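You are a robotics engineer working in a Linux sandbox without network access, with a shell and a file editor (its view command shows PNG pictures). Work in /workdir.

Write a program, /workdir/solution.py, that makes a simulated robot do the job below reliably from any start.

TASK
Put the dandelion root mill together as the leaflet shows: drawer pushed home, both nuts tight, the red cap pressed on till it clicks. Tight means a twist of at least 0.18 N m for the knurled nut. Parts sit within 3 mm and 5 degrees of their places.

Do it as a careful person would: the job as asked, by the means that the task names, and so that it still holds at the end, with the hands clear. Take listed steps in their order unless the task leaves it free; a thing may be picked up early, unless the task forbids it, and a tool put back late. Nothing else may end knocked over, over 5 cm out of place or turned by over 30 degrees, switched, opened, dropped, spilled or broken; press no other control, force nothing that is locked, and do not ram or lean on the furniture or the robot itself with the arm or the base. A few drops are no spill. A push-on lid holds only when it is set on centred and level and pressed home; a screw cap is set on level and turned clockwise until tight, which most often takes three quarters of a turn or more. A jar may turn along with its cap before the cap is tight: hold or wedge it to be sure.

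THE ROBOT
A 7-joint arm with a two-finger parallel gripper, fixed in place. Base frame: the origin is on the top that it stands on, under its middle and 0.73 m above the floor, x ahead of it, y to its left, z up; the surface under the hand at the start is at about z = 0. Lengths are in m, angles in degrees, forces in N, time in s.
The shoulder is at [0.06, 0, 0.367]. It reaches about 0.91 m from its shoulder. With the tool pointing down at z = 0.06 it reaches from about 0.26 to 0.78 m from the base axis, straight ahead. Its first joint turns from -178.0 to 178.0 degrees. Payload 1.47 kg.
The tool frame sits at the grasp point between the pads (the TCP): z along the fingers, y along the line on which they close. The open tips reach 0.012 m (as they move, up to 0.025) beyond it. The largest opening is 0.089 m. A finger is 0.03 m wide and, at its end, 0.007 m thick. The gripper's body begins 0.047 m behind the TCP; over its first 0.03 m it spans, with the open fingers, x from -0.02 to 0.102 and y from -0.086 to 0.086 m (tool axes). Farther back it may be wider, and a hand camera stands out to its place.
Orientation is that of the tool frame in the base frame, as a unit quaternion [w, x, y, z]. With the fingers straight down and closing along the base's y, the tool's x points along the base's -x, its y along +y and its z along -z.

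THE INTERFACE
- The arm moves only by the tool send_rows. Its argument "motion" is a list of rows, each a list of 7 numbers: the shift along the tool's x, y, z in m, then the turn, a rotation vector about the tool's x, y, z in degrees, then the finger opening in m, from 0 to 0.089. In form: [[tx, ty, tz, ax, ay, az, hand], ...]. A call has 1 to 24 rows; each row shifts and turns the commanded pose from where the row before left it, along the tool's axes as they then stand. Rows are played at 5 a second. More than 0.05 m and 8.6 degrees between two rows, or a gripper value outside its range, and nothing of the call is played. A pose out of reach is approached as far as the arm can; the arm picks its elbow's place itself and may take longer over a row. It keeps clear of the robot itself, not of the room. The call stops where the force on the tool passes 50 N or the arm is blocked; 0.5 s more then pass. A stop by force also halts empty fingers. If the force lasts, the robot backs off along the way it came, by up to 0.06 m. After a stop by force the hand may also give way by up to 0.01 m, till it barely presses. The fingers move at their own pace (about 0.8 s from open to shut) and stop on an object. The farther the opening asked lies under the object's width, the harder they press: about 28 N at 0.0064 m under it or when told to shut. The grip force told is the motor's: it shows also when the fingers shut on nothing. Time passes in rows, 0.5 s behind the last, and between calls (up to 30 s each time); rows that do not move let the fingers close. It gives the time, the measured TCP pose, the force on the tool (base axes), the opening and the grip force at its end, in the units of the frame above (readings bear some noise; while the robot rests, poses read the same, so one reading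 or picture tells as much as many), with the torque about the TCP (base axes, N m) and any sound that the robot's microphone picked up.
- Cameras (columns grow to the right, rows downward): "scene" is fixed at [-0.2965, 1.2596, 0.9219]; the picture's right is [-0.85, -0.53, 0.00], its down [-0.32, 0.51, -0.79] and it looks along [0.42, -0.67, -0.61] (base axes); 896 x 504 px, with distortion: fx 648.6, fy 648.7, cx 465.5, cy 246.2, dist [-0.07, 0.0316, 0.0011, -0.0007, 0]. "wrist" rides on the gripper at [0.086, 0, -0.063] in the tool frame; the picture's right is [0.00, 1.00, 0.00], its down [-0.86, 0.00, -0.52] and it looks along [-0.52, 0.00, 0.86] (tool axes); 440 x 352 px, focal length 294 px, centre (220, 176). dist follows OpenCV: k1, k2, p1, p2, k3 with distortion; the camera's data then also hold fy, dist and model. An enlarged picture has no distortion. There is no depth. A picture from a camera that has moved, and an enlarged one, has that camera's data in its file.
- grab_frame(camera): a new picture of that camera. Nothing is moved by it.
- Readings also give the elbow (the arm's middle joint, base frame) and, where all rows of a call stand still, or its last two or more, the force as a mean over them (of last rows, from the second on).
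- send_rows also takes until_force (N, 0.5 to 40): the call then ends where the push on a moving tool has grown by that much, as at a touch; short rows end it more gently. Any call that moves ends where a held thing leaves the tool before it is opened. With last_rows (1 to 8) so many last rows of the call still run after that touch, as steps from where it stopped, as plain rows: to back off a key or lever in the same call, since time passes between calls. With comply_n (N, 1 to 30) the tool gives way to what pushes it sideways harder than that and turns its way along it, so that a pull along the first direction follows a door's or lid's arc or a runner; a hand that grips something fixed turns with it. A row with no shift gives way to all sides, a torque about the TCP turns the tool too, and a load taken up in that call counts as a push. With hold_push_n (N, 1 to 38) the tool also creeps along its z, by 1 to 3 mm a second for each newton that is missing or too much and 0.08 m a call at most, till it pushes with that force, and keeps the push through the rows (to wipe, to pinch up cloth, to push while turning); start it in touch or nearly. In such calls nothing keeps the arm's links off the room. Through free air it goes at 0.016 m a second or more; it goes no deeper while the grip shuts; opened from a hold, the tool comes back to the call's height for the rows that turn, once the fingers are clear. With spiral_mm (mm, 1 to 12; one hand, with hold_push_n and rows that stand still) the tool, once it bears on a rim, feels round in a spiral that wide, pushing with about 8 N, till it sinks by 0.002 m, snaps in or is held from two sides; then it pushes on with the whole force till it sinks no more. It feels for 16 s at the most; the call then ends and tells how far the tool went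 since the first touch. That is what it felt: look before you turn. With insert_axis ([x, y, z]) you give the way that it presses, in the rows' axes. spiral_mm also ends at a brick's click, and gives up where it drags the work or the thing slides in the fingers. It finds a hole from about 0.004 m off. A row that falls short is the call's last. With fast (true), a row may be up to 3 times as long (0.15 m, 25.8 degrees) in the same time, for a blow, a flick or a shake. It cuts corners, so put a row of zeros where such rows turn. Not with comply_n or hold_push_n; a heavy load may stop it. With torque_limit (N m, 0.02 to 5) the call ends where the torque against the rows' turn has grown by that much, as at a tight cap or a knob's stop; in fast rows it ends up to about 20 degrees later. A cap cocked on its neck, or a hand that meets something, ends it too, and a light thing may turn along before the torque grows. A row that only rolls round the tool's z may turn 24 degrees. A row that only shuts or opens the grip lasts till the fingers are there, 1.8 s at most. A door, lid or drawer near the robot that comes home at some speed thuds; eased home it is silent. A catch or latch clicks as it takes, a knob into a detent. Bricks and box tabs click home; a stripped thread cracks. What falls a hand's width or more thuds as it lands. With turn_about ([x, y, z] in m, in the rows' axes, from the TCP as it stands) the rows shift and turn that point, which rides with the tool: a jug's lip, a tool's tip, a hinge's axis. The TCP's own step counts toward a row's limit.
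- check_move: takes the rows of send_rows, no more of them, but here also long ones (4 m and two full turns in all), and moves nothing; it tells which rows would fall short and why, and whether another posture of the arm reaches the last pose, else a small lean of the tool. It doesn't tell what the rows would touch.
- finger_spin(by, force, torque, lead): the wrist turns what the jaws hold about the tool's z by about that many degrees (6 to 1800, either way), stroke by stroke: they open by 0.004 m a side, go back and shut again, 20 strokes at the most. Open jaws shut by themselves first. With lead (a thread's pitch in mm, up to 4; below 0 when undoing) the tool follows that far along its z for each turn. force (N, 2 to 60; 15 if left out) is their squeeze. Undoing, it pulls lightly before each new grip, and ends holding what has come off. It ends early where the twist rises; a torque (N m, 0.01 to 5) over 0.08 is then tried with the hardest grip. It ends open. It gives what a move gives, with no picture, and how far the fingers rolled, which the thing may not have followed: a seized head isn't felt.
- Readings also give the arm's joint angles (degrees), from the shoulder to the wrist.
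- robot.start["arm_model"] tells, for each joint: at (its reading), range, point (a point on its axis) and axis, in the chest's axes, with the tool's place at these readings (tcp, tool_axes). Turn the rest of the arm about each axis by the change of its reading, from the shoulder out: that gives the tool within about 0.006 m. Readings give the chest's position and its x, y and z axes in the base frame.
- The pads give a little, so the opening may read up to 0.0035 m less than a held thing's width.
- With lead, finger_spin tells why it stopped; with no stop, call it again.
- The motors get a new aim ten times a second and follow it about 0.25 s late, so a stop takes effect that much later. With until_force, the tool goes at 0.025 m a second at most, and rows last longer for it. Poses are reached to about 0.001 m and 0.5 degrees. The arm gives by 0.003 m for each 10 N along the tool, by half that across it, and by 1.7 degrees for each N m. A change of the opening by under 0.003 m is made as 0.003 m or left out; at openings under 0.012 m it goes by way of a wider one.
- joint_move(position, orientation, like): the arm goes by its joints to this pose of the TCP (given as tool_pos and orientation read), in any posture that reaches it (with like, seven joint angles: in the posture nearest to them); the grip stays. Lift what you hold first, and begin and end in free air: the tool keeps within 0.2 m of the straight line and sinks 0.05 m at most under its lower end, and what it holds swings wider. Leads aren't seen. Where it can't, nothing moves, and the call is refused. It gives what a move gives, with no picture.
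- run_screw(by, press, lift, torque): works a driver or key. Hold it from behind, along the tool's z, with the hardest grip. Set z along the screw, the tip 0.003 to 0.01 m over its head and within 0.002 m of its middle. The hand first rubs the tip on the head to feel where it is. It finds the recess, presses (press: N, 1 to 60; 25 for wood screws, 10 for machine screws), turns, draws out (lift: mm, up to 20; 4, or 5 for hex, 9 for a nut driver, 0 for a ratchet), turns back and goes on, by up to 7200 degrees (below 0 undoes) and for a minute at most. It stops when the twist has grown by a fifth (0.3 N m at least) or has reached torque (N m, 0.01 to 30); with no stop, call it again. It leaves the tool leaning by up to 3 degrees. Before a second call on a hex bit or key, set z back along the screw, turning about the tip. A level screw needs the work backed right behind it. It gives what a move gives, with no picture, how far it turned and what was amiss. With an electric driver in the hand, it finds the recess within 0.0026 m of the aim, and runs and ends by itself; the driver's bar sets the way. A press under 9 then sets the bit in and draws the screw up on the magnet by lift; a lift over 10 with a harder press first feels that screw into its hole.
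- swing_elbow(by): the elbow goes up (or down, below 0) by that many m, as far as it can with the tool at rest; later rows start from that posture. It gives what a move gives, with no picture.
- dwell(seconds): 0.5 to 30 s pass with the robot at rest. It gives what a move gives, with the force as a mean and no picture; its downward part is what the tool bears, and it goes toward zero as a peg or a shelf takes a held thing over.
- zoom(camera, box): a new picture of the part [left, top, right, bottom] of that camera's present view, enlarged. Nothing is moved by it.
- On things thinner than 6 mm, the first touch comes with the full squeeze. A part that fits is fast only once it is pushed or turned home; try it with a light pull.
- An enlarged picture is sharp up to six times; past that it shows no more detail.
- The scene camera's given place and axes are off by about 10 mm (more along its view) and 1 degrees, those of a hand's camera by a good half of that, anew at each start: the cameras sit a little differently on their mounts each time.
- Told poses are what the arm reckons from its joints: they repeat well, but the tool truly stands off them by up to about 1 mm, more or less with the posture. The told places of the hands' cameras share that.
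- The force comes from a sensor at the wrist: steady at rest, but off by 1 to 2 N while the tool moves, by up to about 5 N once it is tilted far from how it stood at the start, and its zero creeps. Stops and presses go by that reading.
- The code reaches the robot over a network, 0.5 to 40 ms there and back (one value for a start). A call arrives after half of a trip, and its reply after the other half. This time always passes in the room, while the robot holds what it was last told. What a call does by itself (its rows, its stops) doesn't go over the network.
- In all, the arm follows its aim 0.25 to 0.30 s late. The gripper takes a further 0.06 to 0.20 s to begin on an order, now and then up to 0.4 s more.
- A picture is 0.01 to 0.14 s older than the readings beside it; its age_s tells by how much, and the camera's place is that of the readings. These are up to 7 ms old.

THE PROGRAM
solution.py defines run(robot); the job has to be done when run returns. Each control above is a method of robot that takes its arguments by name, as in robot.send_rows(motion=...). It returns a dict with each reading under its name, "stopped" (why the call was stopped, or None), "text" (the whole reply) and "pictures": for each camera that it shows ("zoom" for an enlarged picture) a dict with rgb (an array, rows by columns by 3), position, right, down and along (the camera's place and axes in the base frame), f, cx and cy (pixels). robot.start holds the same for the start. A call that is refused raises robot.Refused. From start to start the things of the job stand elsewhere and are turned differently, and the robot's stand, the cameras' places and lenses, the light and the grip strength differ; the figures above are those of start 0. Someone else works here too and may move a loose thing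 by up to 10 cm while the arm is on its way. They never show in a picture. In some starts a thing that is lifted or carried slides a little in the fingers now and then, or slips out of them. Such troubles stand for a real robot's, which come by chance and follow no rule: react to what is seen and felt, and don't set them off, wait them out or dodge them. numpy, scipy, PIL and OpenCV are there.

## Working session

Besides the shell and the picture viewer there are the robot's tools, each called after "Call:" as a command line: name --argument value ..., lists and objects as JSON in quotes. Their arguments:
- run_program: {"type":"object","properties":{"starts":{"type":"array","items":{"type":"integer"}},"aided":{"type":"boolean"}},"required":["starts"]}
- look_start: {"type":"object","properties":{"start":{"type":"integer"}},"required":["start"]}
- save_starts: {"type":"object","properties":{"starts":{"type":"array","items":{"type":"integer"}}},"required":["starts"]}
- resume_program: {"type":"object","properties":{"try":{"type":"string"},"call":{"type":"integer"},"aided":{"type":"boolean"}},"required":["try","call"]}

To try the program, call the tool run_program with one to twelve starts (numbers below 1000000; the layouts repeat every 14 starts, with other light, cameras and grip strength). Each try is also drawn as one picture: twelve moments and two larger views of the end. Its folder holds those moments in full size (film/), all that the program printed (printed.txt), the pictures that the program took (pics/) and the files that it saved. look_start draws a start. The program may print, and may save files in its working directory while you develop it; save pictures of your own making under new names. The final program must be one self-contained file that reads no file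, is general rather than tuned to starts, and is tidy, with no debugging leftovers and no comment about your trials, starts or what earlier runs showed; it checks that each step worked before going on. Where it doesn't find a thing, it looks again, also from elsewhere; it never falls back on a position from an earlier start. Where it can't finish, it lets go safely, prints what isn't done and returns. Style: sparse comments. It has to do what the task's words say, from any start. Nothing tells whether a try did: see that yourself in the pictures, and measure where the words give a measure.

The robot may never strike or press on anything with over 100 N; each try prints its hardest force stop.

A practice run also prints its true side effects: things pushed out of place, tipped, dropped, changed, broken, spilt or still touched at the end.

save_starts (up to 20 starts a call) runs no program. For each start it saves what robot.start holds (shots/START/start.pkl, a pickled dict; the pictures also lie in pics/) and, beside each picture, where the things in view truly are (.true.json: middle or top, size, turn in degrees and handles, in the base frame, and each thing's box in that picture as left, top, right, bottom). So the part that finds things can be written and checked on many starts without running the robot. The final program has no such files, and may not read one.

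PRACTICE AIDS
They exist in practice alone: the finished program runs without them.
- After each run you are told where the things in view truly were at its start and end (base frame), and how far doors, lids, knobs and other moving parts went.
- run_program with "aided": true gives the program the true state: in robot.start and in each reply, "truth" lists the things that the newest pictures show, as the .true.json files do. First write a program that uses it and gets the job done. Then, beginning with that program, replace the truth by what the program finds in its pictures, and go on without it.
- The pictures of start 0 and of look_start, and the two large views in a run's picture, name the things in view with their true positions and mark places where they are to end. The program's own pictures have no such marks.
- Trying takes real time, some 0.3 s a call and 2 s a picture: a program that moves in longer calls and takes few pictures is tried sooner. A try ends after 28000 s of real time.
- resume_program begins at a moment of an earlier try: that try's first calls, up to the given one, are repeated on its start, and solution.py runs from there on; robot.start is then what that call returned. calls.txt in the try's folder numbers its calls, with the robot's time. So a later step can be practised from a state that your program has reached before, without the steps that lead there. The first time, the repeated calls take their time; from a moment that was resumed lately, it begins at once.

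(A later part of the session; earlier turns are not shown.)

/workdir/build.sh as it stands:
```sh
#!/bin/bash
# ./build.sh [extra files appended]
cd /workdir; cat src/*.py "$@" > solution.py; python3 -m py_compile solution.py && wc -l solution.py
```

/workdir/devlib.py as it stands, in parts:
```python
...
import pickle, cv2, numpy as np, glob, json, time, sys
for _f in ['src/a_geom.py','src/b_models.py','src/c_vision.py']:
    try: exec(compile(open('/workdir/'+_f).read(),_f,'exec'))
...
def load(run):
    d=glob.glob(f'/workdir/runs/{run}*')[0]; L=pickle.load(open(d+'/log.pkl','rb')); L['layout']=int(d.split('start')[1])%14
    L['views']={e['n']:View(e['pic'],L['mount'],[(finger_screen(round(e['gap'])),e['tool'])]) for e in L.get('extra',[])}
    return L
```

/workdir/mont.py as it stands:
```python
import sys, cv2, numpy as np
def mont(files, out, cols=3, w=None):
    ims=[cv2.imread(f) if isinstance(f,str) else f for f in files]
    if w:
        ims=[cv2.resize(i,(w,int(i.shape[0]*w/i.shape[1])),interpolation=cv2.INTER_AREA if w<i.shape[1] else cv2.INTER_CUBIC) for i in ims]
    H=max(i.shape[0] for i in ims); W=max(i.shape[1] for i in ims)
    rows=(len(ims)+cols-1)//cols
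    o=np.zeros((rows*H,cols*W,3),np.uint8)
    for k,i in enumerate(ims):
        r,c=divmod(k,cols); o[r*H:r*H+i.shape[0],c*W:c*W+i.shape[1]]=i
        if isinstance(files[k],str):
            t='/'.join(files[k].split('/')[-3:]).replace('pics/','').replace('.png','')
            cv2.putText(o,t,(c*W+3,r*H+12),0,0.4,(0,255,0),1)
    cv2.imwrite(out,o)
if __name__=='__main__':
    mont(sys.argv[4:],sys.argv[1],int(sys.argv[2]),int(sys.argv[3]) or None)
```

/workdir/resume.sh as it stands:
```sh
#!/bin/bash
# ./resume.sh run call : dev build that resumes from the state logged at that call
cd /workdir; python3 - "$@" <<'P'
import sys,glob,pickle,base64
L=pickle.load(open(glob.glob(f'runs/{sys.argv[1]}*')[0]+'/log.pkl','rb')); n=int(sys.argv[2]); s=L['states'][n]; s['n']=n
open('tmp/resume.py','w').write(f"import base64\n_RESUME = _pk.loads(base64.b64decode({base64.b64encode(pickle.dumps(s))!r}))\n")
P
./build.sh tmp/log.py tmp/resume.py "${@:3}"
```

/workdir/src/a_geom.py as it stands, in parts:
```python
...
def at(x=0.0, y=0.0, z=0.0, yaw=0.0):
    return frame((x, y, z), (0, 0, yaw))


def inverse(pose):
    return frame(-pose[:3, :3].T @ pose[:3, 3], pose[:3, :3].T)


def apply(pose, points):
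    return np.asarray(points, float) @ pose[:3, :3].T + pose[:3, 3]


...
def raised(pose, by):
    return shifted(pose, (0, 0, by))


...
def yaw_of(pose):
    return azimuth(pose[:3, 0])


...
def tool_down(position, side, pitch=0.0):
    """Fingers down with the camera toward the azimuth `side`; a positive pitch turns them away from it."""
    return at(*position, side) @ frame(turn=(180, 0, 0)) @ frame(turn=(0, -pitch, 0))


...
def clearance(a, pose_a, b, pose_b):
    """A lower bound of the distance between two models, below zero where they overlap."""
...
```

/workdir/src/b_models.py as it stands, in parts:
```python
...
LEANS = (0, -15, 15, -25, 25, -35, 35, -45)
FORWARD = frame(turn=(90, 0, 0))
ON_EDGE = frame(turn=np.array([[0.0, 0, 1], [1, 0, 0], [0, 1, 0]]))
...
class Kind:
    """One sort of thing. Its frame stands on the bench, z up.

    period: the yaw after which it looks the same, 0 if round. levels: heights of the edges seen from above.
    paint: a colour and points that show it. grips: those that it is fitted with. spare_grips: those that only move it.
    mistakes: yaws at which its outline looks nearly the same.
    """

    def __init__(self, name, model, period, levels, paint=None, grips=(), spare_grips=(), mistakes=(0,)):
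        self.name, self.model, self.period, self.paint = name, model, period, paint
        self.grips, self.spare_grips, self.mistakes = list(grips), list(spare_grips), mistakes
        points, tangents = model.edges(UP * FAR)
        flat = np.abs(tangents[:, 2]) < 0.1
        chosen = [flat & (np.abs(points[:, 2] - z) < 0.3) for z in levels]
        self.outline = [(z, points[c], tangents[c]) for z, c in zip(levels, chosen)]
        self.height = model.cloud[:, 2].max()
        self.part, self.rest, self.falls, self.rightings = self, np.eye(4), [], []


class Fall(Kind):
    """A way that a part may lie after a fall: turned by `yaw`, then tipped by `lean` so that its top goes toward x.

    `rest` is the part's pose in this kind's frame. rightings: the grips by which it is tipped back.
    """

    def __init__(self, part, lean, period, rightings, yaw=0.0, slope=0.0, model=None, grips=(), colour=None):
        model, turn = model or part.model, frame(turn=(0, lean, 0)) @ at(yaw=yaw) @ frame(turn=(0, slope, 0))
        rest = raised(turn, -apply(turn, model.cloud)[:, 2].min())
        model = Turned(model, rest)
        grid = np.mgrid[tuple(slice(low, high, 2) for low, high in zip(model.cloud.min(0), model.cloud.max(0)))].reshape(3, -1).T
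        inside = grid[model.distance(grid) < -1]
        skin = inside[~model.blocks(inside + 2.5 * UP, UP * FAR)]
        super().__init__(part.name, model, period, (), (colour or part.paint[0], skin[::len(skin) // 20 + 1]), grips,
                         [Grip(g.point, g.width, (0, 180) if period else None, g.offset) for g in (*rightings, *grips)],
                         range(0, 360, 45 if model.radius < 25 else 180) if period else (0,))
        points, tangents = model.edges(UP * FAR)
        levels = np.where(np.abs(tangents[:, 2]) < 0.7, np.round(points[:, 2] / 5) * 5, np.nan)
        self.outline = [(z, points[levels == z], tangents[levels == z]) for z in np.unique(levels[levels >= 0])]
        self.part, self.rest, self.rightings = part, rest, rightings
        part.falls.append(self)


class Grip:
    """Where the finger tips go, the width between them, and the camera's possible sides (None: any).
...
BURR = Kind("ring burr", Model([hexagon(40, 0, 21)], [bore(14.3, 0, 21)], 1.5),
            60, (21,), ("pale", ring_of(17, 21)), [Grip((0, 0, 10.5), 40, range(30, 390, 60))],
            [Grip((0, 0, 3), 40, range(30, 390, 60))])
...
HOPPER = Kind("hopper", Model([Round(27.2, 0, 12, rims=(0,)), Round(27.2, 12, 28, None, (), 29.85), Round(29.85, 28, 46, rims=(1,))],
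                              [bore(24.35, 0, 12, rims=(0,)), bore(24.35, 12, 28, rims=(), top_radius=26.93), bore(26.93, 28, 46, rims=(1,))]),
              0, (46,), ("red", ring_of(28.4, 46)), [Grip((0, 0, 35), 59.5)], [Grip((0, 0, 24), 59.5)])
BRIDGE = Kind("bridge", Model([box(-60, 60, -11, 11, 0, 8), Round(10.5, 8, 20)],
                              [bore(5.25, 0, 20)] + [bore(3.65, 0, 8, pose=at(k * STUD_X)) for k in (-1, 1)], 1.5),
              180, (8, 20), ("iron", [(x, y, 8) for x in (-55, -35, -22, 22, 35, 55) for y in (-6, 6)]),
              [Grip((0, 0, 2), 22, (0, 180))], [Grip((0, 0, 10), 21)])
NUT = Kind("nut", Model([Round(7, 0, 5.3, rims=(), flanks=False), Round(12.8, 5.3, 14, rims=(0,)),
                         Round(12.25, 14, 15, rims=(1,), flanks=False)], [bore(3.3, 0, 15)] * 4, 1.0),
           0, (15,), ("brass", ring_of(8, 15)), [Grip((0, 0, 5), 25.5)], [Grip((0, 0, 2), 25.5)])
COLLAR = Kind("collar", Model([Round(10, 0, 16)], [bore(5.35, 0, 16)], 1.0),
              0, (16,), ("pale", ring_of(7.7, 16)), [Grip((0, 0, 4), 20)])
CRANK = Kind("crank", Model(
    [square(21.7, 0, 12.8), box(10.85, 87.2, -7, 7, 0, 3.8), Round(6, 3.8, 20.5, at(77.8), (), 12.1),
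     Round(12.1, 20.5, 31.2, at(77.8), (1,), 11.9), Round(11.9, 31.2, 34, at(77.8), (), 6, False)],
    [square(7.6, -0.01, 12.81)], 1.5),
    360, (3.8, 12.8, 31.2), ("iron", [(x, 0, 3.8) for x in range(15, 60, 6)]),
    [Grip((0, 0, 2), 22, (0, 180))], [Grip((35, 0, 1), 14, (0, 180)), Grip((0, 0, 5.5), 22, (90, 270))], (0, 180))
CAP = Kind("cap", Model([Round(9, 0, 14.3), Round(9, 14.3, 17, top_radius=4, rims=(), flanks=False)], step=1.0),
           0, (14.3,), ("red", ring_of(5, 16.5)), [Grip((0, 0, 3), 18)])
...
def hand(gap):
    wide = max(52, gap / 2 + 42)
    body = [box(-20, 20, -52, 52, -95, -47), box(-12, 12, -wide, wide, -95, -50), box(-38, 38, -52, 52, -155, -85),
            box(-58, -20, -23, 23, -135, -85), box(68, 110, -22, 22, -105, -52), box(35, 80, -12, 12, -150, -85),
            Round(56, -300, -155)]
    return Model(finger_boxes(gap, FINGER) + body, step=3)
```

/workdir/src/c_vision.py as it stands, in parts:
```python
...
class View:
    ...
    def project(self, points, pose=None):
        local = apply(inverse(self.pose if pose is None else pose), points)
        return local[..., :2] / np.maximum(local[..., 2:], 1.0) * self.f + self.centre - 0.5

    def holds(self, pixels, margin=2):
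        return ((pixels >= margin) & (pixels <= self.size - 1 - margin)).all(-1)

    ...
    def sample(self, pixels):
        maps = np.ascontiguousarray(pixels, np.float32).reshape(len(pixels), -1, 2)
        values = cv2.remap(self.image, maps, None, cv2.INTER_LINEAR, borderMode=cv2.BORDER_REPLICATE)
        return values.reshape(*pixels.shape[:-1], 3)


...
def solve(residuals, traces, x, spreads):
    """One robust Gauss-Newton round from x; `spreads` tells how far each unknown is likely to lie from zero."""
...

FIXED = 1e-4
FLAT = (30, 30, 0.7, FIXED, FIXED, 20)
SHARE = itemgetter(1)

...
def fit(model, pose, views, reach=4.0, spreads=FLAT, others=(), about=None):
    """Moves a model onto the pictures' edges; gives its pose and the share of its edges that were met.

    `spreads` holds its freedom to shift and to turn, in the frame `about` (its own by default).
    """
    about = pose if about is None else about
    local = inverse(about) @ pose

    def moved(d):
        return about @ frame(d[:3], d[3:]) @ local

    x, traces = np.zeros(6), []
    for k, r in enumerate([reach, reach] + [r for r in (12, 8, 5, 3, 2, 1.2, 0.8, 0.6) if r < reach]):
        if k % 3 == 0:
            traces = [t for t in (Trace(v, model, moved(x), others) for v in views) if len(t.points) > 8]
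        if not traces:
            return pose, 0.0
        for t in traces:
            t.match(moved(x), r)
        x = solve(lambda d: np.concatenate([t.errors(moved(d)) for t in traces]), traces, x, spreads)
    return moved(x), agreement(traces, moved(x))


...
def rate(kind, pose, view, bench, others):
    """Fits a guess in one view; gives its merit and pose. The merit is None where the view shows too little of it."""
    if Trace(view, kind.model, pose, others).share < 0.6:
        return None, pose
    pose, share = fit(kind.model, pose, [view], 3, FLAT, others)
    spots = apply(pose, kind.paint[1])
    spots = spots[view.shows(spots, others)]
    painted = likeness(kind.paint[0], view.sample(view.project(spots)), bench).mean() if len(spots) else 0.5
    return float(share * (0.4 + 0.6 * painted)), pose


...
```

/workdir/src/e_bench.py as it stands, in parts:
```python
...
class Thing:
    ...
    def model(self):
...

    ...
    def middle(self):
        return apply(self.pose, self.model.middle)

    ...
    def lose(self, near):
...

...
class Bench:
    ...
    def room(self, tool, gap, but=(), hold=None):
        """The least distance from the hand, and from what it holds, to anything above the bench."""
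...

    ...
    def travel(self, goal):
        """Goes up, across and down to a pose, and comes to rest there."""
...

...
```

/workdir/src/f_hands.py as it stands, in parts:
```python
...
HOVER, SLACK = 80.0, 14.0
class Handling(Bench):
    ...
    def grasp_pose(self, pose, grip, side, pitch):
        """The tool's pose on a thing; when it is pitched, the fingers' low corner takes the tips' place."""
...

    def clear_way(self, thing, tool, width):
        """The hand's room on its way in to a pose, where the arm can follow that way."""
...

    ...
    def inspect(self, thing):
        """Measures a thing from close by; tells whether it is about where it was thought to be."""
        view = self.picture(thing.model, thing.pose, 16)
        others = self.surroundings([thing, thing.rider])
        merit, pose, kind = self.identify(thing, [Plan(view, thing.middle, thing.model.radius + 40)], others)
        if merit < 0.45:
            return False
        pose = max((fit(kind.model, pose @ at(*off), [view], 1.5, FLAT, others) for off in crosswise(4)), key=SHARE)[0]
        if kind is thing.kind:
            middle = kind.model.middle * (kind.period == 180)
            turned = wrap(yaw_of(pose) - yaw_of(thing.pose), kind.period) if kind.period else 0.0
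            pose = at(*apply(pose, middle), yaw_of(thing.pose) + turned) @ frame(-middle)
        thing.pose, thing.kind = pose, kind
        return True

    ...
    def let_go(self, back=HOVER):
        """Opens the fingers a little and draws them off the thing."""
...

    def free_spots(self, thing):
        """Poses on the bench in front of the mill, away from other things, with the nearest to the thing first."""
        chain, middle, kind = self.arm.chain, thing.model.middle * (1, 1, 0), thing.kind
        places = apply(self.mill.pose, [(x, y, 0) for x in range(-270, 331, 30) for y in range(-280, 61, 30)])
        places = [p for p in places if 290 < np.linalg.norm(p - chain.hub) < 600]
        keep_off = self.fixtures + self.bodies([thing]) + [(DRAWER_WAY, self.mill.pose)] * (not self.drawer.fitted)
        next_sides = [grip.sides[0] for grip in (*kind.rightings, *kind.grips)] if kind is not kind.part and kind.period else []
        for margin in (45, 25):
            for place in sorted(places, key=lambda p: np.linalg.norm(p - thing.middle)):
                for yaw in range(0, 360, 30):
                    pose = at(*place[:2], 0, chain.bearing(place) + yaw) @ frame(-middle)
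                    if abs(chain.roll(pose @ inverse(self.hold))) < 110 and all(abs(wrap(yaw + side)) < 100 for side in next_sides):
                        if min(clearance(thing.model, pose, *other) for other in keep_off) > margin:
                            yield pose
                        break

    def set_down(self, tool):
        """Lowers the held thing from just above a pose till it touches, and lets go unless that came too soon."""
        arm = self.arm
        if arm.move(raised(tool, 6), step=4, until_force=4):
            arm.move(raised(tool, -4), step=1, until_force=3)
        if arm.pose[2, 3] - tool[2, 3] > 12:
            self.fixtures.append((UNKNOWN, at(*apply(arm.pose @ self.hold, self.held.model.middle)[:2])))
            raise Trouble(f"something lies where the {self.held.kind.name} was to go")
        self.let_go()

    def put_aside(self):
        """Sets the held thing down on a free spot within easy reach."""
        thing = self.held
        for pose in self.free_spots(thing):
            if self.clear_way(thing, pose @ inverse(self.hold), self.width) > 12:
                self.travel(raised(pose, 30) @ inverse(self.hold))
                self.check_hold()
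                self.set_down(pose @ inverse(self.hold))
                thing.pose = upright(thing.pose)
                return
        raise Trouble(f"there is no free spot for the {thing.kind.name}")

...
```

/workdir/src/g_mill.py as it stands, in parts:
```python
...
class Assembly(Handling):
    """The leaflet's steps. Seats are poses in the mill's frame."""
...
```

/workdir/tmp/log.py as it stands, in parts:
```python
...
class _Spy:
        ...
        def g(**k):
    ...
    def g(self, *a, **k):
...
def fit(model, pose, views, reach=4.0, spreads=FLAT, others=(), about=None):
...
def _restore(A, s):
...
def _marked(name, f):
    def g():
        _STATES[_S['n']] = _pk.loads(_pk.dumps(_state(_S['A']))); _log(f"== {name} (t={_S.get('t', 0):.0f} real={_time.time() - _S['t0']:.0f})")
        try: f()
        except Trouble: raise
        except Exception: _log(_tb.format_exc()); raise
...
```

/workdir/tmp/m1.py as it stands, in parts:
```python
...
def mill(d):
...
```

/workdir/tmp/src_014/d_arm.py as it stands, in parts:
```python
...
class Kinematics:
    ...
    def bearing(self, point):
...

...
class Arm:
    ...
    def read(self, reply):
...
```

View /workdir/start0/pics/000_scene.png

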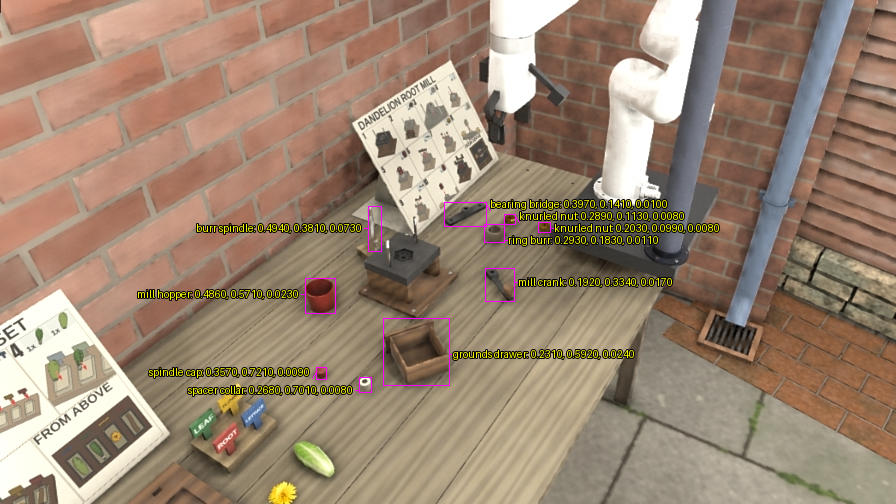

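```bash
cd /workdir && python3 - <<'P'
def sub(p, a, b, n=1):
    s=open(p).read(); assert s.count(a)>=1, (p,a); assert n==0 or s.count(a)==n,(p,a,s.count(a)); open(p,'w').write(s.replace(a,b))
sub('src/c_vision.py','''FIXED = 1e-4
FLAT = (30, 30, 0.7, FIXED, FIXED, 20)
''','')
sub('src/b_models.py','''FORWARD = frame''','''FIXED = 1e-4
FLAT = (30, 30, 0.7, FIXED, FIXED, 20)
FORWARD = frame''')
sub('src/b_models.py','''    mistakes: yaws at which its outline looks nearly the same.
    """

''','''    mistakes: yaws at which its outline looks nearly the same.
    """

    freedom = FLAT

''')
sub('src/b_models.py','''by which it is tipped back.
    """

''','''by which it is tipped back.
    """

    freedom = (30, 30, FIXED, FIXED, FIXED, 20)

''')
sub('src/c_vision.py','fit(kind.model, pose, [view], 3, FLAT, others)','fit(kind.model, pose, [view], 3, kind.freedom, others)')
sub('src/f_hands.py','[view], 1.5, FLAT, others)','[view], 1.5, kind.freedom, others)')
sub('src/f_hands.py','def free_spots(self, thing):','def free_spots(self, thing, reach=600):')
sub('src/f_hands.py','< 600]','< reach]')
sub('src/f_hands.py','def set_down(self, tool):','def set_down(self, tool, back=HOVER):')
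sub('src/f_hands.py','''was to go")
        self.let_go()''','''was to go")
        self.let_go(back)''')
sub('src/f_hands.py','''        for pose in self.free_spots(thing):
            place = apply(pose, thing.model.middle) * (1, 1, 0)
            for side in (0, -20, 20, -40, 40):
                tool = at(*place, chain.bearing(place) + side) @ turned
                if self.clear_way(thing, tool, self.width) > 20 and chain.solve(raised(tool, 70)) is not None:
                    self.travel(raised(tool, 25))
                    self.set_down(tool)
''','''        for pose in self.free_spots(thing, 680):
            place = apply(pose, thing.model.middle) * (1, 1, 0)
            for side in (0, -8, 8):
                tool = at(*place, chain.bearing(place) + side) @ turned
                way = [raised(tool @ at(z=-25), up) for up in (0, 50, 100)] + [tool]
                if all(chain.solve(p) is not None and self.room(p, self.width + 9, [thing]) > 20 for p in way):
                    self.travel(raised(tool, 25))
                    self.set_down(tool, 25)
''')
sub('tmp/log.py',"_S.get('t', 0):.0f","_S.get('t') or 0:.0f")
P
./resume.sh 015_start20 261
```

```text
1897 solution.py
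```

Call:
resume_program --try "015_start20" --call 261 --aided true

```text
start 20: the program ran to its end; ended at 1069 s after 241 calls; force stops 0; side effects: none; picture: runs/021_start20/film.png
truly, at the start (base frame, m): grounds drawer middle [0.246, -0.108, 0.024], turned 11.0 degrees; ring burr middle [0.177, -0.567, 0.011], turned -63.0 degrees; burr spindle middle [0.377, -0.531, 0.073], turned -108.0 degrees; mill hopper middle [0.192, -0.406, 0.023], turned -84.0 degrees; bearing bridge middle [0.369, -0.634, 0.01], turned 162.0 degrees; spacer collar middle [0.506, -0.272, 0.008], turned 11.0 degrees; mill crank middle [0.111, -0.696, 0.017], turned -175.0 degrees; knurled nut middle [0.46, -0.613, 0.008], turned 178.0 degrees; knurled nut middle [0.257, -0.607, 0.008], turned 51.0 degrees; spindle cap middle [0.343, -0.22, 0.009], turned 84.0 degrees; flower sign middle [0.415, 0.075, 0.038], turned -90.0 degrees; lettuce sign middle [0.359, 0.075, 0.038], turned -90.0 degrees; leaf sign middle [0.415, 0.135, 0.038], turned -90.0 degrees; root sign middle [0.359, 0.135, 0.038], turned -90.0 degrees; sign holder middle [0.387, 0.105, 0.01], turned -90.0 degrees; lettuce heart middle [0.242, 0.07, 0.014], turned -6.0 degrees
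truly, at the end (base frame, m): grounds drawer middle [0.353, -0.37, 0.034], turned -90.0 degrees; ring burr middle [0.372, -0.37, 0.085], turned -30.0 degrees; burr spindle middle [0.372, -0.37, 0.127], turned -180.0 degrees; mill hopper middle [0.372, -0.371, 0.105], turned -122.0 degrees; bearing bridge middle [0.373, -0.371, 0.138], turned 90.0 degrees; mill crank middle [0.111, -0.696, 0.017], turned -175.0 degrees; knurled nut middle [0.372, -0.323, 0.144], turned -158.0 degrees; knurled nut middle [0.372, -0.417, 0.143], turned 9.0 degrees; spindle cap middle [0.343, -0.22, 0.009], turned 84.0 degrees; spindle holder middle [0.377, -0.531, 0.01], turned -108.0 degrees; mill leaflet middle [0.592, -0.638, 0.133], turned -92.0 degrees
the collar: the arm didn't get where it was sent (stopped in row 10: the held thing left the tool; the commanded pose is now the measured one)
the collar: the arm didn't get where it was sent (stopped in row 9: the held thing left the tool; the commanded pose is now the measured one)
the collar: the collar can't be reached
the collar: the collar can't be reached
the collar: the collar can't be reached
the collar: the collar can't be reached
Not done: the collar; the crank; the cap; the cap pressed on; the crank in line with the bridge
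```

```bash
cd /workdir && cut -c1-230 runs/021_start20/log.txt | grep -vE "fingers rolled|  nut pic" | head -90
```

```text
262 == the left nut (t=0 real=0)
262 find
270 found ('nut', 180, '[274.4 63.1 0.6] yaw 89.6 lean 0.0')
275 inspect True pic 275 share 0.87 [-0.9 -0.3 0] [0 0 0] FALL 180
279 grip [0 0 29.8] gap 26.0 q [3. -120.3]
280 stand_up
282 elbow send_rows [-19.1 87.9 -47. 129.1 15.2 -63.7 63.1]
286 send_r10 until=3 m=[158.3 -163. 25.3] F=[-1.3 -0.7 0.1] Tz=0.06 g=26.0 F!
289 find
290 elbow send_rows [54.2 -19.5 -126.9 125.3 -52.5 26.3 57.]
292 elbow send_rows [54.1 -19.5 -127. 125.3 -52.6 26.2 57.]
297 elbow send_rows [51.9 22.5 -125.7 137.2 19.2 33.1 4.2]
319 found ('nut', 90, '[168.3 -155.8 0.6] yaw 7.2 lean 0.0')
323 inspect True pic 323 share 0.86 [0.8 -0.9 0] [0 0 1.7] FALL 90
327 grip [-18. 0 29.7] gap 25.2 q [-5.8 1.9]
328 stand_up
332 send_r10 until=3 m=[169.8 -162.9 29.2] F=[-1.2 -1. 0.6] Tz=0.06 g=25.2 F!
335 find
342 found ('nut', 180, '[177.2 -162.6 0.6] yaw 84.1 lean 0.0')
346 inspect True pic 346 share 0.95 [0 -0.2 -0.5] [0 0 1.8] 
350 inspect True pic 350 share 0.92 [0.1 -0.1 0.3] [0 0 0] 
354 grip [0 0 29.9] gap 25.2 q [-11.8 -6.3]
358 hold True pic 358 share 0.99 [-0.3 0.3 30.1] turn [0 0.1 0] gap 25.2 q [-7.8 -2.2]
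362 send_r16 until=4 m=[-47.2 0.9 172.3] F=[0.2 -1.3 0.7] Tz=0.0 g=25.2 F!
363 lowered [-47.2 0.3 142.2] yaw 119.9 lean 0.1
364 elbow finger_spin [9.1 19.8 -55.6 130.9 26.3 41. 159.5]
366 nut pic 366 share 0.94 3.99
366 == the left nut run down (t=638 real=203)
368 nut pic 368 share 0.93 3.98
369 elbow finger_spin [1.3 17.5 -47.7 131. 21.8 39.8 126.8]
371 nut pic 371 share 0.87 1.25
374 nut pic 374 share 0.91 1.07
374 == the right nut (t=726 real=290)
379 inspect True pic 379 share 0.90 [0.2 0.7 -0.4] [0 0 0] 
383 grip [0 0 30.4] gap 25.6 q [-18.8 -6.4]
388 hold True pic 388 share 0.97 [0.2 0.1 30.4] turn [0.1 0.1 0] gap 25.6 q [-21.4 -0.6]
392 send_r17 until=4 m=[46.8 0.6 172.7] F=[-0.1 -1.1 0.4] Tz=0.0 g=25.2 F!
393 lowered [47. 0.3 142.3] yaw 105.2 lean 0.3
394 elbow finger_spin [-4.9 35.1 -53.4 113.3 37. 50.9 162.5]
396 nut pic 396 share 0.90 4.03
396 == both nuts tight (t=796 real=358)
397 elbow finger_spin [-5.4 35.4 -53.1 113.3 38.2 50.9 161.6]
400 nut pic 400 share 0.96 0.34
407 nut pic 407 share 0.91 0.25
415 nut pic 415 share 0.96 0.38
416 == the collar (t=981 real=582)
420 inspect True pic 420 share 0.97 [0.9 0.8 -0.3] [0 0 0] 
424 grip [-0.2 0 28.7] gap 19.5 q [-1.4 -3.8]
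426 send_r14 m=[-30.9 53.4 226.9] F=[0 -0.8 0] Tz=0.0 g=11.5 heard: thud | stopped in row 10: the held thing left the tool; the commanded pose is now the measured one
426 TROUBLE the arm didn't get where it was sent (stopped in row 10: the held thing left the tool; the commanded pose is now the measured one)
426 recover
427 == the collar (t=999 real=596)
427 find
455 found ('collar', 0, '[-13.5 108.4 1.] yaw 66.7 lean 0.0')
459 inspect True pic 459 share 0.95 [0.5 0.2 -0.3] [0 0 0] 
463 grip [0.2 0 28.7] gap 19.5 q [-5.2 -37.4]
465 send_r12 m=[-3.2 43.2 238.3] F=[-0.3 -0.6 0.1] Tz=-0.01 g=10.7 heard: thud | stopped in row 9: the held thing left the tool; the commanded pose is now the measured one
465 TROUBLE the arm didn't get where it was sent (stopped in row 9: the held thing left the tool; the commanded pose is now the measured one)
465 recover
466 == the collar (t=1038 real=636)
466 find
495 found ('collar', 90, '[-2.8 301.4 0.6] yaw 139.6 lean 0.0')
495 shift collar
495 TROUBLE the collar can't be reached
495 recover
498 == the collar (t=1065 real=660)
498 shift collar
498 TROUBLE the collar can't be reached
498 recover
499 == the collar (t=1066 real=661)
499 shift collar
499 TROUBLE the collar can't be reached
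499 recover
500 == the collar (t=1067 real=661)
500 shift collar
500 TROUBLE the collar can't be reached
500 recover
502 end t 1068.6 real 663
```

View /workdir/runs/021_start20/film.png

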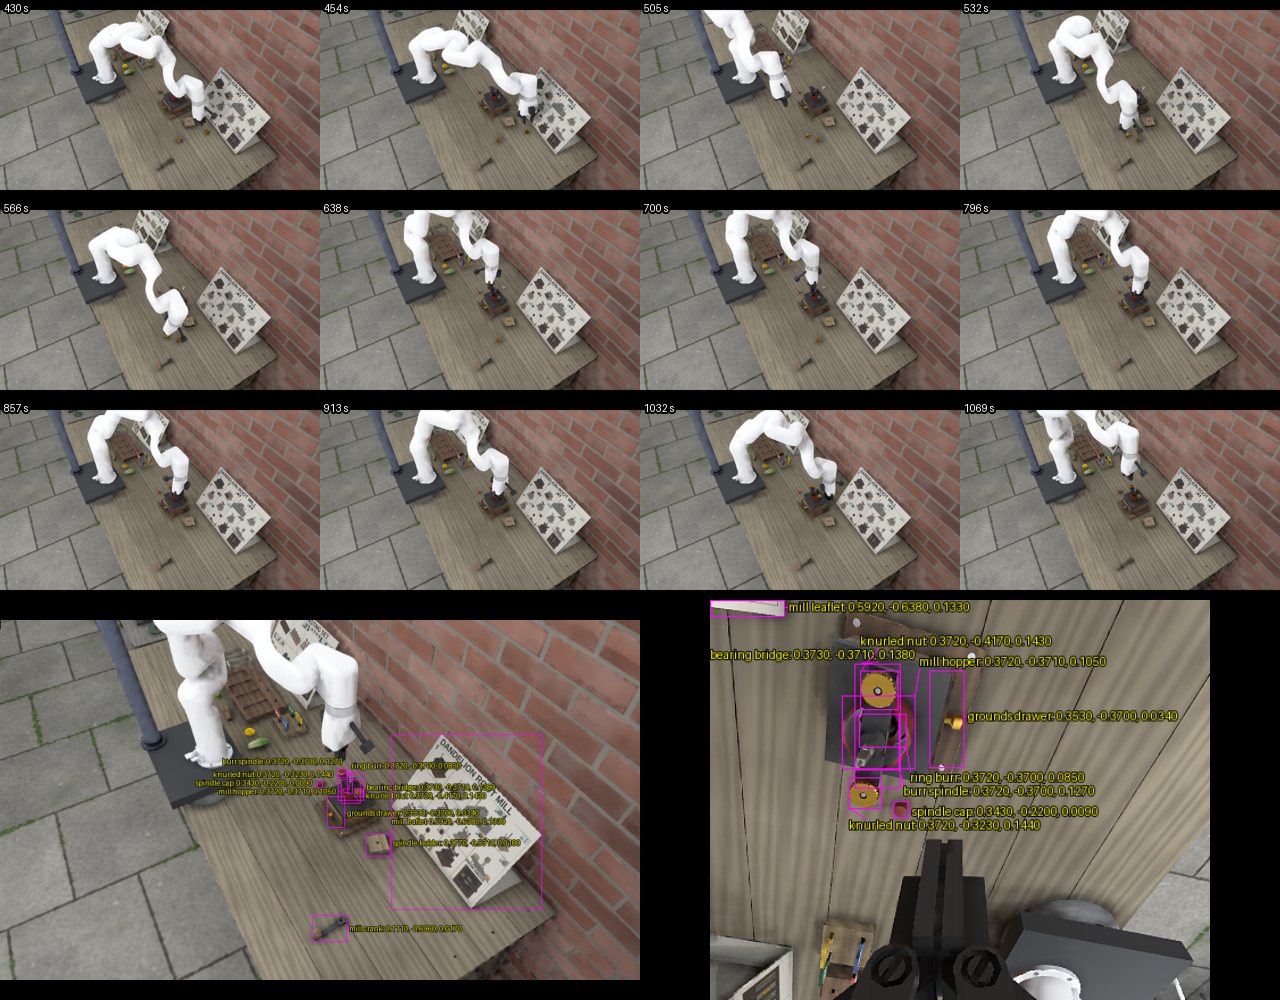

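```bash
cd /workdir && cat > sub.py <<'P'
def sub(p, a, b, n=1):
    p = p if '/' in p else [f for f in __import__('glob').glob('/workdir/src/*.py') if f.split('/')[-1].startswith(p)][0]
    s=open(p).read(); assert s.count(a)>=1, (p,a); assert n==0 or s.count(a)==n,(p,a,s.count(a)); open(p,'w').write(s.replace(a,b))
P
./py - <<'P'
from sub import sub
sub('b','''        super().__init__(part.name, model, period, (), (colour or part.paint[0], skin[::len(skin) // 20 + 1]), grips,
                         [Grip(g.point, g.width, (0, 180) if period else None, g.offset) for g in (*rightings, *grips)],
''','''        spare = [Grip(g.point, g.width, (0, 180) if period else None, g.offset) for g in (*rightings, *grips)]
        if lean == 90 and part is not CRANK:
            spare.append(Grip((part.height / 2, 0, 2), part.height, (90, 270)))
        super().__init__(part.name, model, period, (), (colour or part.paint[0], skin[::len(skin) // 20 + 1]), grips, spare,
''')
sub('f','''            for side in (0, -8, 8):
                tool = at(*place, chain.bearing(place) + side) @ turned
                way = [raised(tool @ at(z=-25), up) for up in (0, 50, 100)] + [tool]
                if all(chain.solve(p) is not None and self.room(p, self.width + 9, [thing]) > 20 for p in way):
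                    self.travel(raised(tool, 25))
                    self.set_down(tool, 25)
                    return thing.lose(place)
''','''            spot = at(*place, chain.bearing(place))
            above, tool = spot @ tool_down((-60, 0, 110), 0), spot @ turned
            way = [above, tool] + [raised(tool @ at(z=-25), up) for up in (0, 50, 100)]
            if all(chain.solve(p) is not None and self.room(p, self.width + 9, [thing]) > 20 for p in way):
                self.travel(above)
                self.travel(raised(tool, 25))
                self.set_down(tool, 25)
                thing.lose(place)
                return self.travel(raised(above, 80))
''')
P
./resume.sh 021_start20 498; ./py -c "
from devlib import *
for k in (NUT,CAP,COLLAR,BURR,HOPPER,BRIDGE): print(k.name,k.height)"
```

```text
1901 solution.py
nut 15.0
cap 14.3
collar 16.0
ring burr 21.0
hopper 46.0
bridge 20.0
```

```bash
cd /workdir && ./py - <<'P'
from sub import sub
sub('b','''            spare.append(Grip((part.height / 2, 0, 2), part.height, (90, 270)))
''','''            spare.append(Grip((model.middle[0], 0, 2), 2 * model.middle[0], (90, 270)))
''')
P
./resume.sh 021_start20 498
```

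```text
1901 solution.py
```

Call:
resume_program --try "021_start20" --call 498 --aided true

```text
start 20: the program ran to its end; ended at 771 s after 8 calls; force stops 0; side effects: none; picture: runs/022_start20/film.png
truly, at the start (base frame, m): grounds drawer middle [0.246, -0.108, 0.024], turned 11.0 degrees; ring burr middle [0.177, -0.567, 0.011], turned -63.0 degrees; burr spindle middle [0.377, -0.531, 0.073], turned -108.0 degrees; mill hopper middle [0.192, -0.406, 0.023], turned -84.0 degrees; bearing bridge middle [0.369, -0.634, 0.01], turned 162.0 degrees; spacer collar middle [0.506, -0.272, 0.008], turned 11.0 degrees; mill crank middle [0.111, -0.696, 0.017], turned -175.0 degrees; knurled nut middle [0.46, -0.613, 0.008], turned 178.0 degrees; knurled nut middle [0.257, -0.607, 0.008], turned 51.0 degrees; spindle cap middle [0.343, -0.22, 0.009], turned 84.0 degrees; flower sign middle [0.415, 0.075, 0.038], turned -90.0 degrees; lettuce sign middle [0.359, 0.075, 0.038], turned -90.0 degrees; leaf sign middle [0.415, 0.135, 0.038], turned -90.0 degrees; root sign middle [0.359, 0.135, 0.038], turned -90.0 degrees; sign holder middle [0.387, 0.105, 0.01], turned -90.0 degrees; lettuce heart middle [0.242, 0.07, 0.014], turned -6.0 degrees
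truly, at the end (base frame, m): 
the collar: the collar can't be reached
the collar: the collar can't be reached
the collar: the collar can't be reached
the collar: the collar can't be reached
the collar: the collar can't be reached
the collar: the collar can't be reached
Not done: the collar; the crank; the cap; the cap pressed on; the crank in line with the bridge
```

```bash
cd /workdir && cat > tmp/offline.py <<'P'
import pickle, sys, glob, numpy as np, os
_cwd=os.getcwd(); os.chdir('/tmp')
exec(''.join(open(f).read() for f in sorted(glob.glob('/workdir/src/*.py')))+open('/workdir/tmp/log.py').read())
os.chdir(_cwd)
def state(run,n):
    d=glob.glob(f'/workdir/runs/{run}*')[0]; s=pickle.load(open(d+'/log.pkl','rb'))['states'][n]
    class R:
        start=dict(pickle.load(open('/workdir/shots/0/start.pkl','rb')),**s['start']); Refused=Exception
    A=Assembly(R()); _restore(A,s); return A
P
cat > tmp/x.py <<'P'
exec(open('tmp/offline.py').read())
A=state('021',498); t=A.collar
print(inverse(A.mill.pose)@A.leaflet, apply(inverse(A.leaflet),t.middle), A.arm.chain.bearing(t.middle), yaw_of(t.pose))
for g in t.kind.spare_grips:
  for side in g.sides:
    for p in (0,-25,-35,-45,25):
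        tool=A.grasp_pose(t.pose,g,side,p)
        print(side,p,[A.arm.chain.solve(tool@at(z=-b)) is not None for b in (0,80)],[round(clearance(hand(round(g.width+14)),tool,*o)) for o in A.fixtures[1:3]])
P
./py tmp/x.py; tail -3 runs/021_start20/calls.txt
```

```text
[[  1.    0.    0.  256. ]
 [ -0.    1.   -0.  132.4]
 [ -0.    0.    1.    0.6]
 [  0.    0.    0.    1. ]] [-267.2  170.6   10. ] -30.373314335481524 49.5531888413374
0 0 [False, True] [3, -50]
0 -25 [True, True] [-48, -39]
0 -35 [False, True] [-49, -27]
0 -45 [False, False] [-56, -13]
0 25 [False, False] [23, -50]
180 0 [False, True] [-50, -29]
180 -25 [False, False] [-21, -50]
180 -35 [False, False] [-6, -50]
180 -45 [False, False] [10, -50]
180 25 [True, True] [-53, 0]
90 0 [False, False] [-9, -33]
90 -25 [False, False] [-15, -50]
90 -35 [False, False] [-16, -50]
90 -45 [False, False] [-15, -50]
90 25 [False, False] [20, 2]
270 0 [False, True] [-9, -50]
270 -25 [True, True] [13, -40]
270 -35 [True, False] [14, -25]
270 -45 [False, False] [18, -9]
270 25 [False, False] [-15, -50]
500 1066.8 s dwell
501 1067.9 s dwell
502 1068.6 s send_rows
```

```bash
cd /workdir && cat > tmp/x.py <<'P'
from devlib import *
ims=[]
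for run in ('021','015_start21','015_start26'):
    L=load(run); st=[s for s in L['states'].values() if s['leaflet'] is not None][-1]; lf=st['leaflet']
    xs,ys=np.meshgrid(np.arange(-700,500,2.7),np.arange(300,-700,-2.7)); P=apply(lf,np.dstack([xs,ys,0*xs]))
    acc=np.zeros(xs.shape+(3,),np.float32); best=np.full(xs.shape,1e9)
    for v in L['views'].values():
        px=v.project(P); ok=v.holds(px)&(px[...,1]<0.72*v.size[1])&(apply(inverse(v.pose),P)[...,2]>0); d=np.linalg.norm(P-v.eye,axis=2)
        m=ok&(d<best); acc[m]=v.sample(px)[m]; best[m]=d[m]
    im=np.clip(acc-20,0,255).astype(np.uint8)[:,:,::-1].copy()
    for y in (200,0,-200,-400,-600): cv2.line(im,(0,int((300-y)/2.7)),(30,int((300-y)/2.7)),(0,255,255),1); cv2.line(im,(200,int((300-y)/2.7)),(215,int((300-y)/2.7)),(0,255,255),1)
    ims.append(im); print(run,(inverse(L['mill'])@lf)[:2,3])
cv2.imwrite('tmp/m.png',np.hstack(ims))
P
./py tmp/x.py
```

```text
021 [255.95 132.39]
015_start21 [285.94 131.17]
015_start26 [323.   113.74]
```

View /workdir/tmp/m.png

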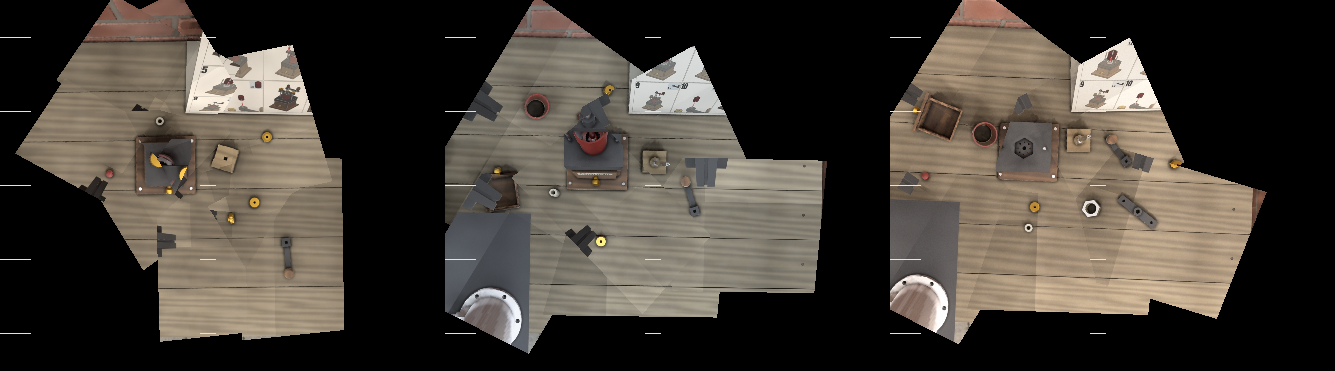

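```bash
cd /workdir && ./resume.sh 015_start24 330
```

```text
1901 solution.py
```

Call:
resume_program --try "015_start24" --call 330 --aided true

```text
start 24: the program ran to its end; ended at 1271 s after 240 calls; force stops 0; side effects: none; picture: runs/023_start24/film.png
truly, at the start (base frame, m): grounds drawer middle [0.227, 0.271, 0.024], turned 105.0 degrees; ring burr middle [0.491, 0.18, 0.011], turned 143.0 degrees; burr spindle middle [0.6, 0.393, 0.073], turned 16.0 degrees; mill hopper middle [0.24, 0.393, 0.023], turned 72.0 degrees; bearing bridge middle [0.713, 0.276, 0.01], turned -180.0 degrees; spacer collar middle [0.338, 0.207, 0.008], turned -161.0 degrees; mill crank middle [0.397, 0.525, 0.017], turned -123.0 degrees; knurled nut middle [0.565, 0.302, 0.008], turned 66.0 degrees; knurled nut middle [0.674, 0.109, 0.008], turned 155.0 degrees; spindle cap middle [0.397, 0.114, 0.009], turned -65.0 degrees
truly, at the end (base frame, m): grounds drawer middle [0.42, 0.353, 0.034], turned 0.0 degrees; ring burr middle [0.42, 0.372, 0.085], turned 180.0 degrees; burr spindle middle [0.421, 0.372, 0.127], turned 91.0 degrees; mill hopper middle [0.421, 0.373, 0.105], turned 58.0 degrees; bearing bridge middle [0.421, 0.372, 0.138], turned 179.0 degrees; spacer collar middle [0.422, 0.372, 0.156], turned -159.0 degrees; mill crank middle [0.463, 0.373, 0.178], turned 1.0 degrees; knurled nut middle [0.373, 0.372, 0.144], turned 109.0 degrees; knurled nut middle [0.467, 0.372, 0.143], turned 142.0 degrees; spindle cap middle [0.423, 0.372, 0.188], turned -38.0 degrees; spindle holder middle [0.6, 0.393, 0.01], turned 16.0 degrees
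The mill is put together.
```

```bash
cd /workdir && cut -c1-230 runs/023_start24/log.txt | grep -vE "fingers rolled|  nut pic" | head -90
```

```text
331 == the crank (t=0 real=0)
335 tip pic 335 share 0.86 [0.1 0.4 66.3] yaw 89.8 lean 0.0
335 find
459 found ('crank', 90, '[11.1 188.9 0.3] yaw -41.1 lean 0.0')
459 shift crank
463 inspect True pic 463 share 0.67 [-0.5 0.6 0] [0 0 0.2] FALL 90
467 grip [-33.7 -77.8 19.7] gap 23.6 q [-5.1 124.8]
468 put_aside
470 elbow send_rows [102.1 44.6 -50.5 145.6 -54.2 -41.9 55.1]
473 hold True pic 473 share 0.59 [-35.6 -76.7 25.2] turn [-2.7 3.3 0.9] gap 23.6 q [-8.5 9.4]
475 send_r10 until=3 m=[-171.5 16.8 32.2] F=[0.4 -0.3 0.6] Tz=0.04 g=23.6 F!
479 elbow send_rows [5.8 32.2 55.3 133.7 -47.5 36.7 29.1]
483 inspect True pic 483 share 0.70 [-0.8 -0.6 0] [0 0 1.3] FALL 90
487 grip [-27.3 -77.8 28.1] gap 23.6 q [20.1 22.3]
488 stand_up
494 send_r10 until=3 m=[188.1 -197.5 35.] F=[0.3 -0.5 0.5] Tz=0.1 g=23.6 F!
500 find
507 found ('crank', 0, '[163.2 -124.4 0.2] yaw -71.3 lean 0.0')
512 inspect True pic 512 share 0.76 [0.3 0.6 -0.1] [0 0 0] 
516 grip [-0.6 0 26.9] gap 21.9 q [13.9 -70.8]
521 hold True pic 521 share 0.94 [-0.5 -1.2 27.2] turn [0 0.5 0.4] gap 21.9 q [17. -130]
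523 tip pic 523 share 0.83 [0.6 0.3 66.1] yaw 178.6 lean 0.0
528 lowered [0.7 0.8 163.7] yaw -1.5 lean 0.2
529 send_r1 torqu=0.6 m=[0 1.6 190.9] F=[0.1 -0.1 0.7] Tz=0.0 g=21.9 
533 seen pic 533 share 0.79 [2. 0.7 164.1] yaw 0.5 lean 5.3
533 == the cap (t=1222 real=797)
538 inspect True pic 538 share 0.98 [-1.5 0.1 -0.9] [0 0 0] 
542 grip [0 0 28.6] gap 17.7 q [-0.5 -0.5]
546 hold True pic 546 share 0.95 [-1.4 1.2 28.6] turn [0.1 -0.3 0] gap 17.7 q [11. 3.7]
548 tip pic 548 nofit [0.9 0.3 66.] yaw 0.1 lean 0.0
553 lowered [1.1 0.3 179.6] yaw 30.0 lean 0.2
557 seen pic 557 share 0.97 [1.7 0.7 180] yaw 30.2 lean 1.6
557 == the cap pressed on (t=1255 real=839)
561 send_r10 until=3 m=[1.4 0.9 221.6] F=[0.3 0 0.5] Tz=-0.02 g=0.0 F!
562 send_r1 m=[1.6 1.3 221.4] F=[-0.3 -0.4 3.6] Tz=-0.01 g=0.0 
563 send_r1 m=[1.7 1.5 221.4] F=[-2.6 -3.1 8.7] Tz=-0.01 g=0.0 
564 send_r1 m=[1.5 1.6 221.3] F=[-2.3 -3.4 11.8] Tz=-0.01 g=0.0 
565 send_r1 m=[1.5 1. 220.3] F=[-4. -5.8 16.] Tz=0.02 g=0.0 heard: snap
566 == the crank in line with the bridge (t=1267 real=855)
570 end t 1270.5 real 858
```

```bash
cd /workdir && ./build.sh tmp/log.py && mkdir -p tmp/src_024 && cp src/*.py tmp/src_024/
```

```text
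1899 solution.py
```

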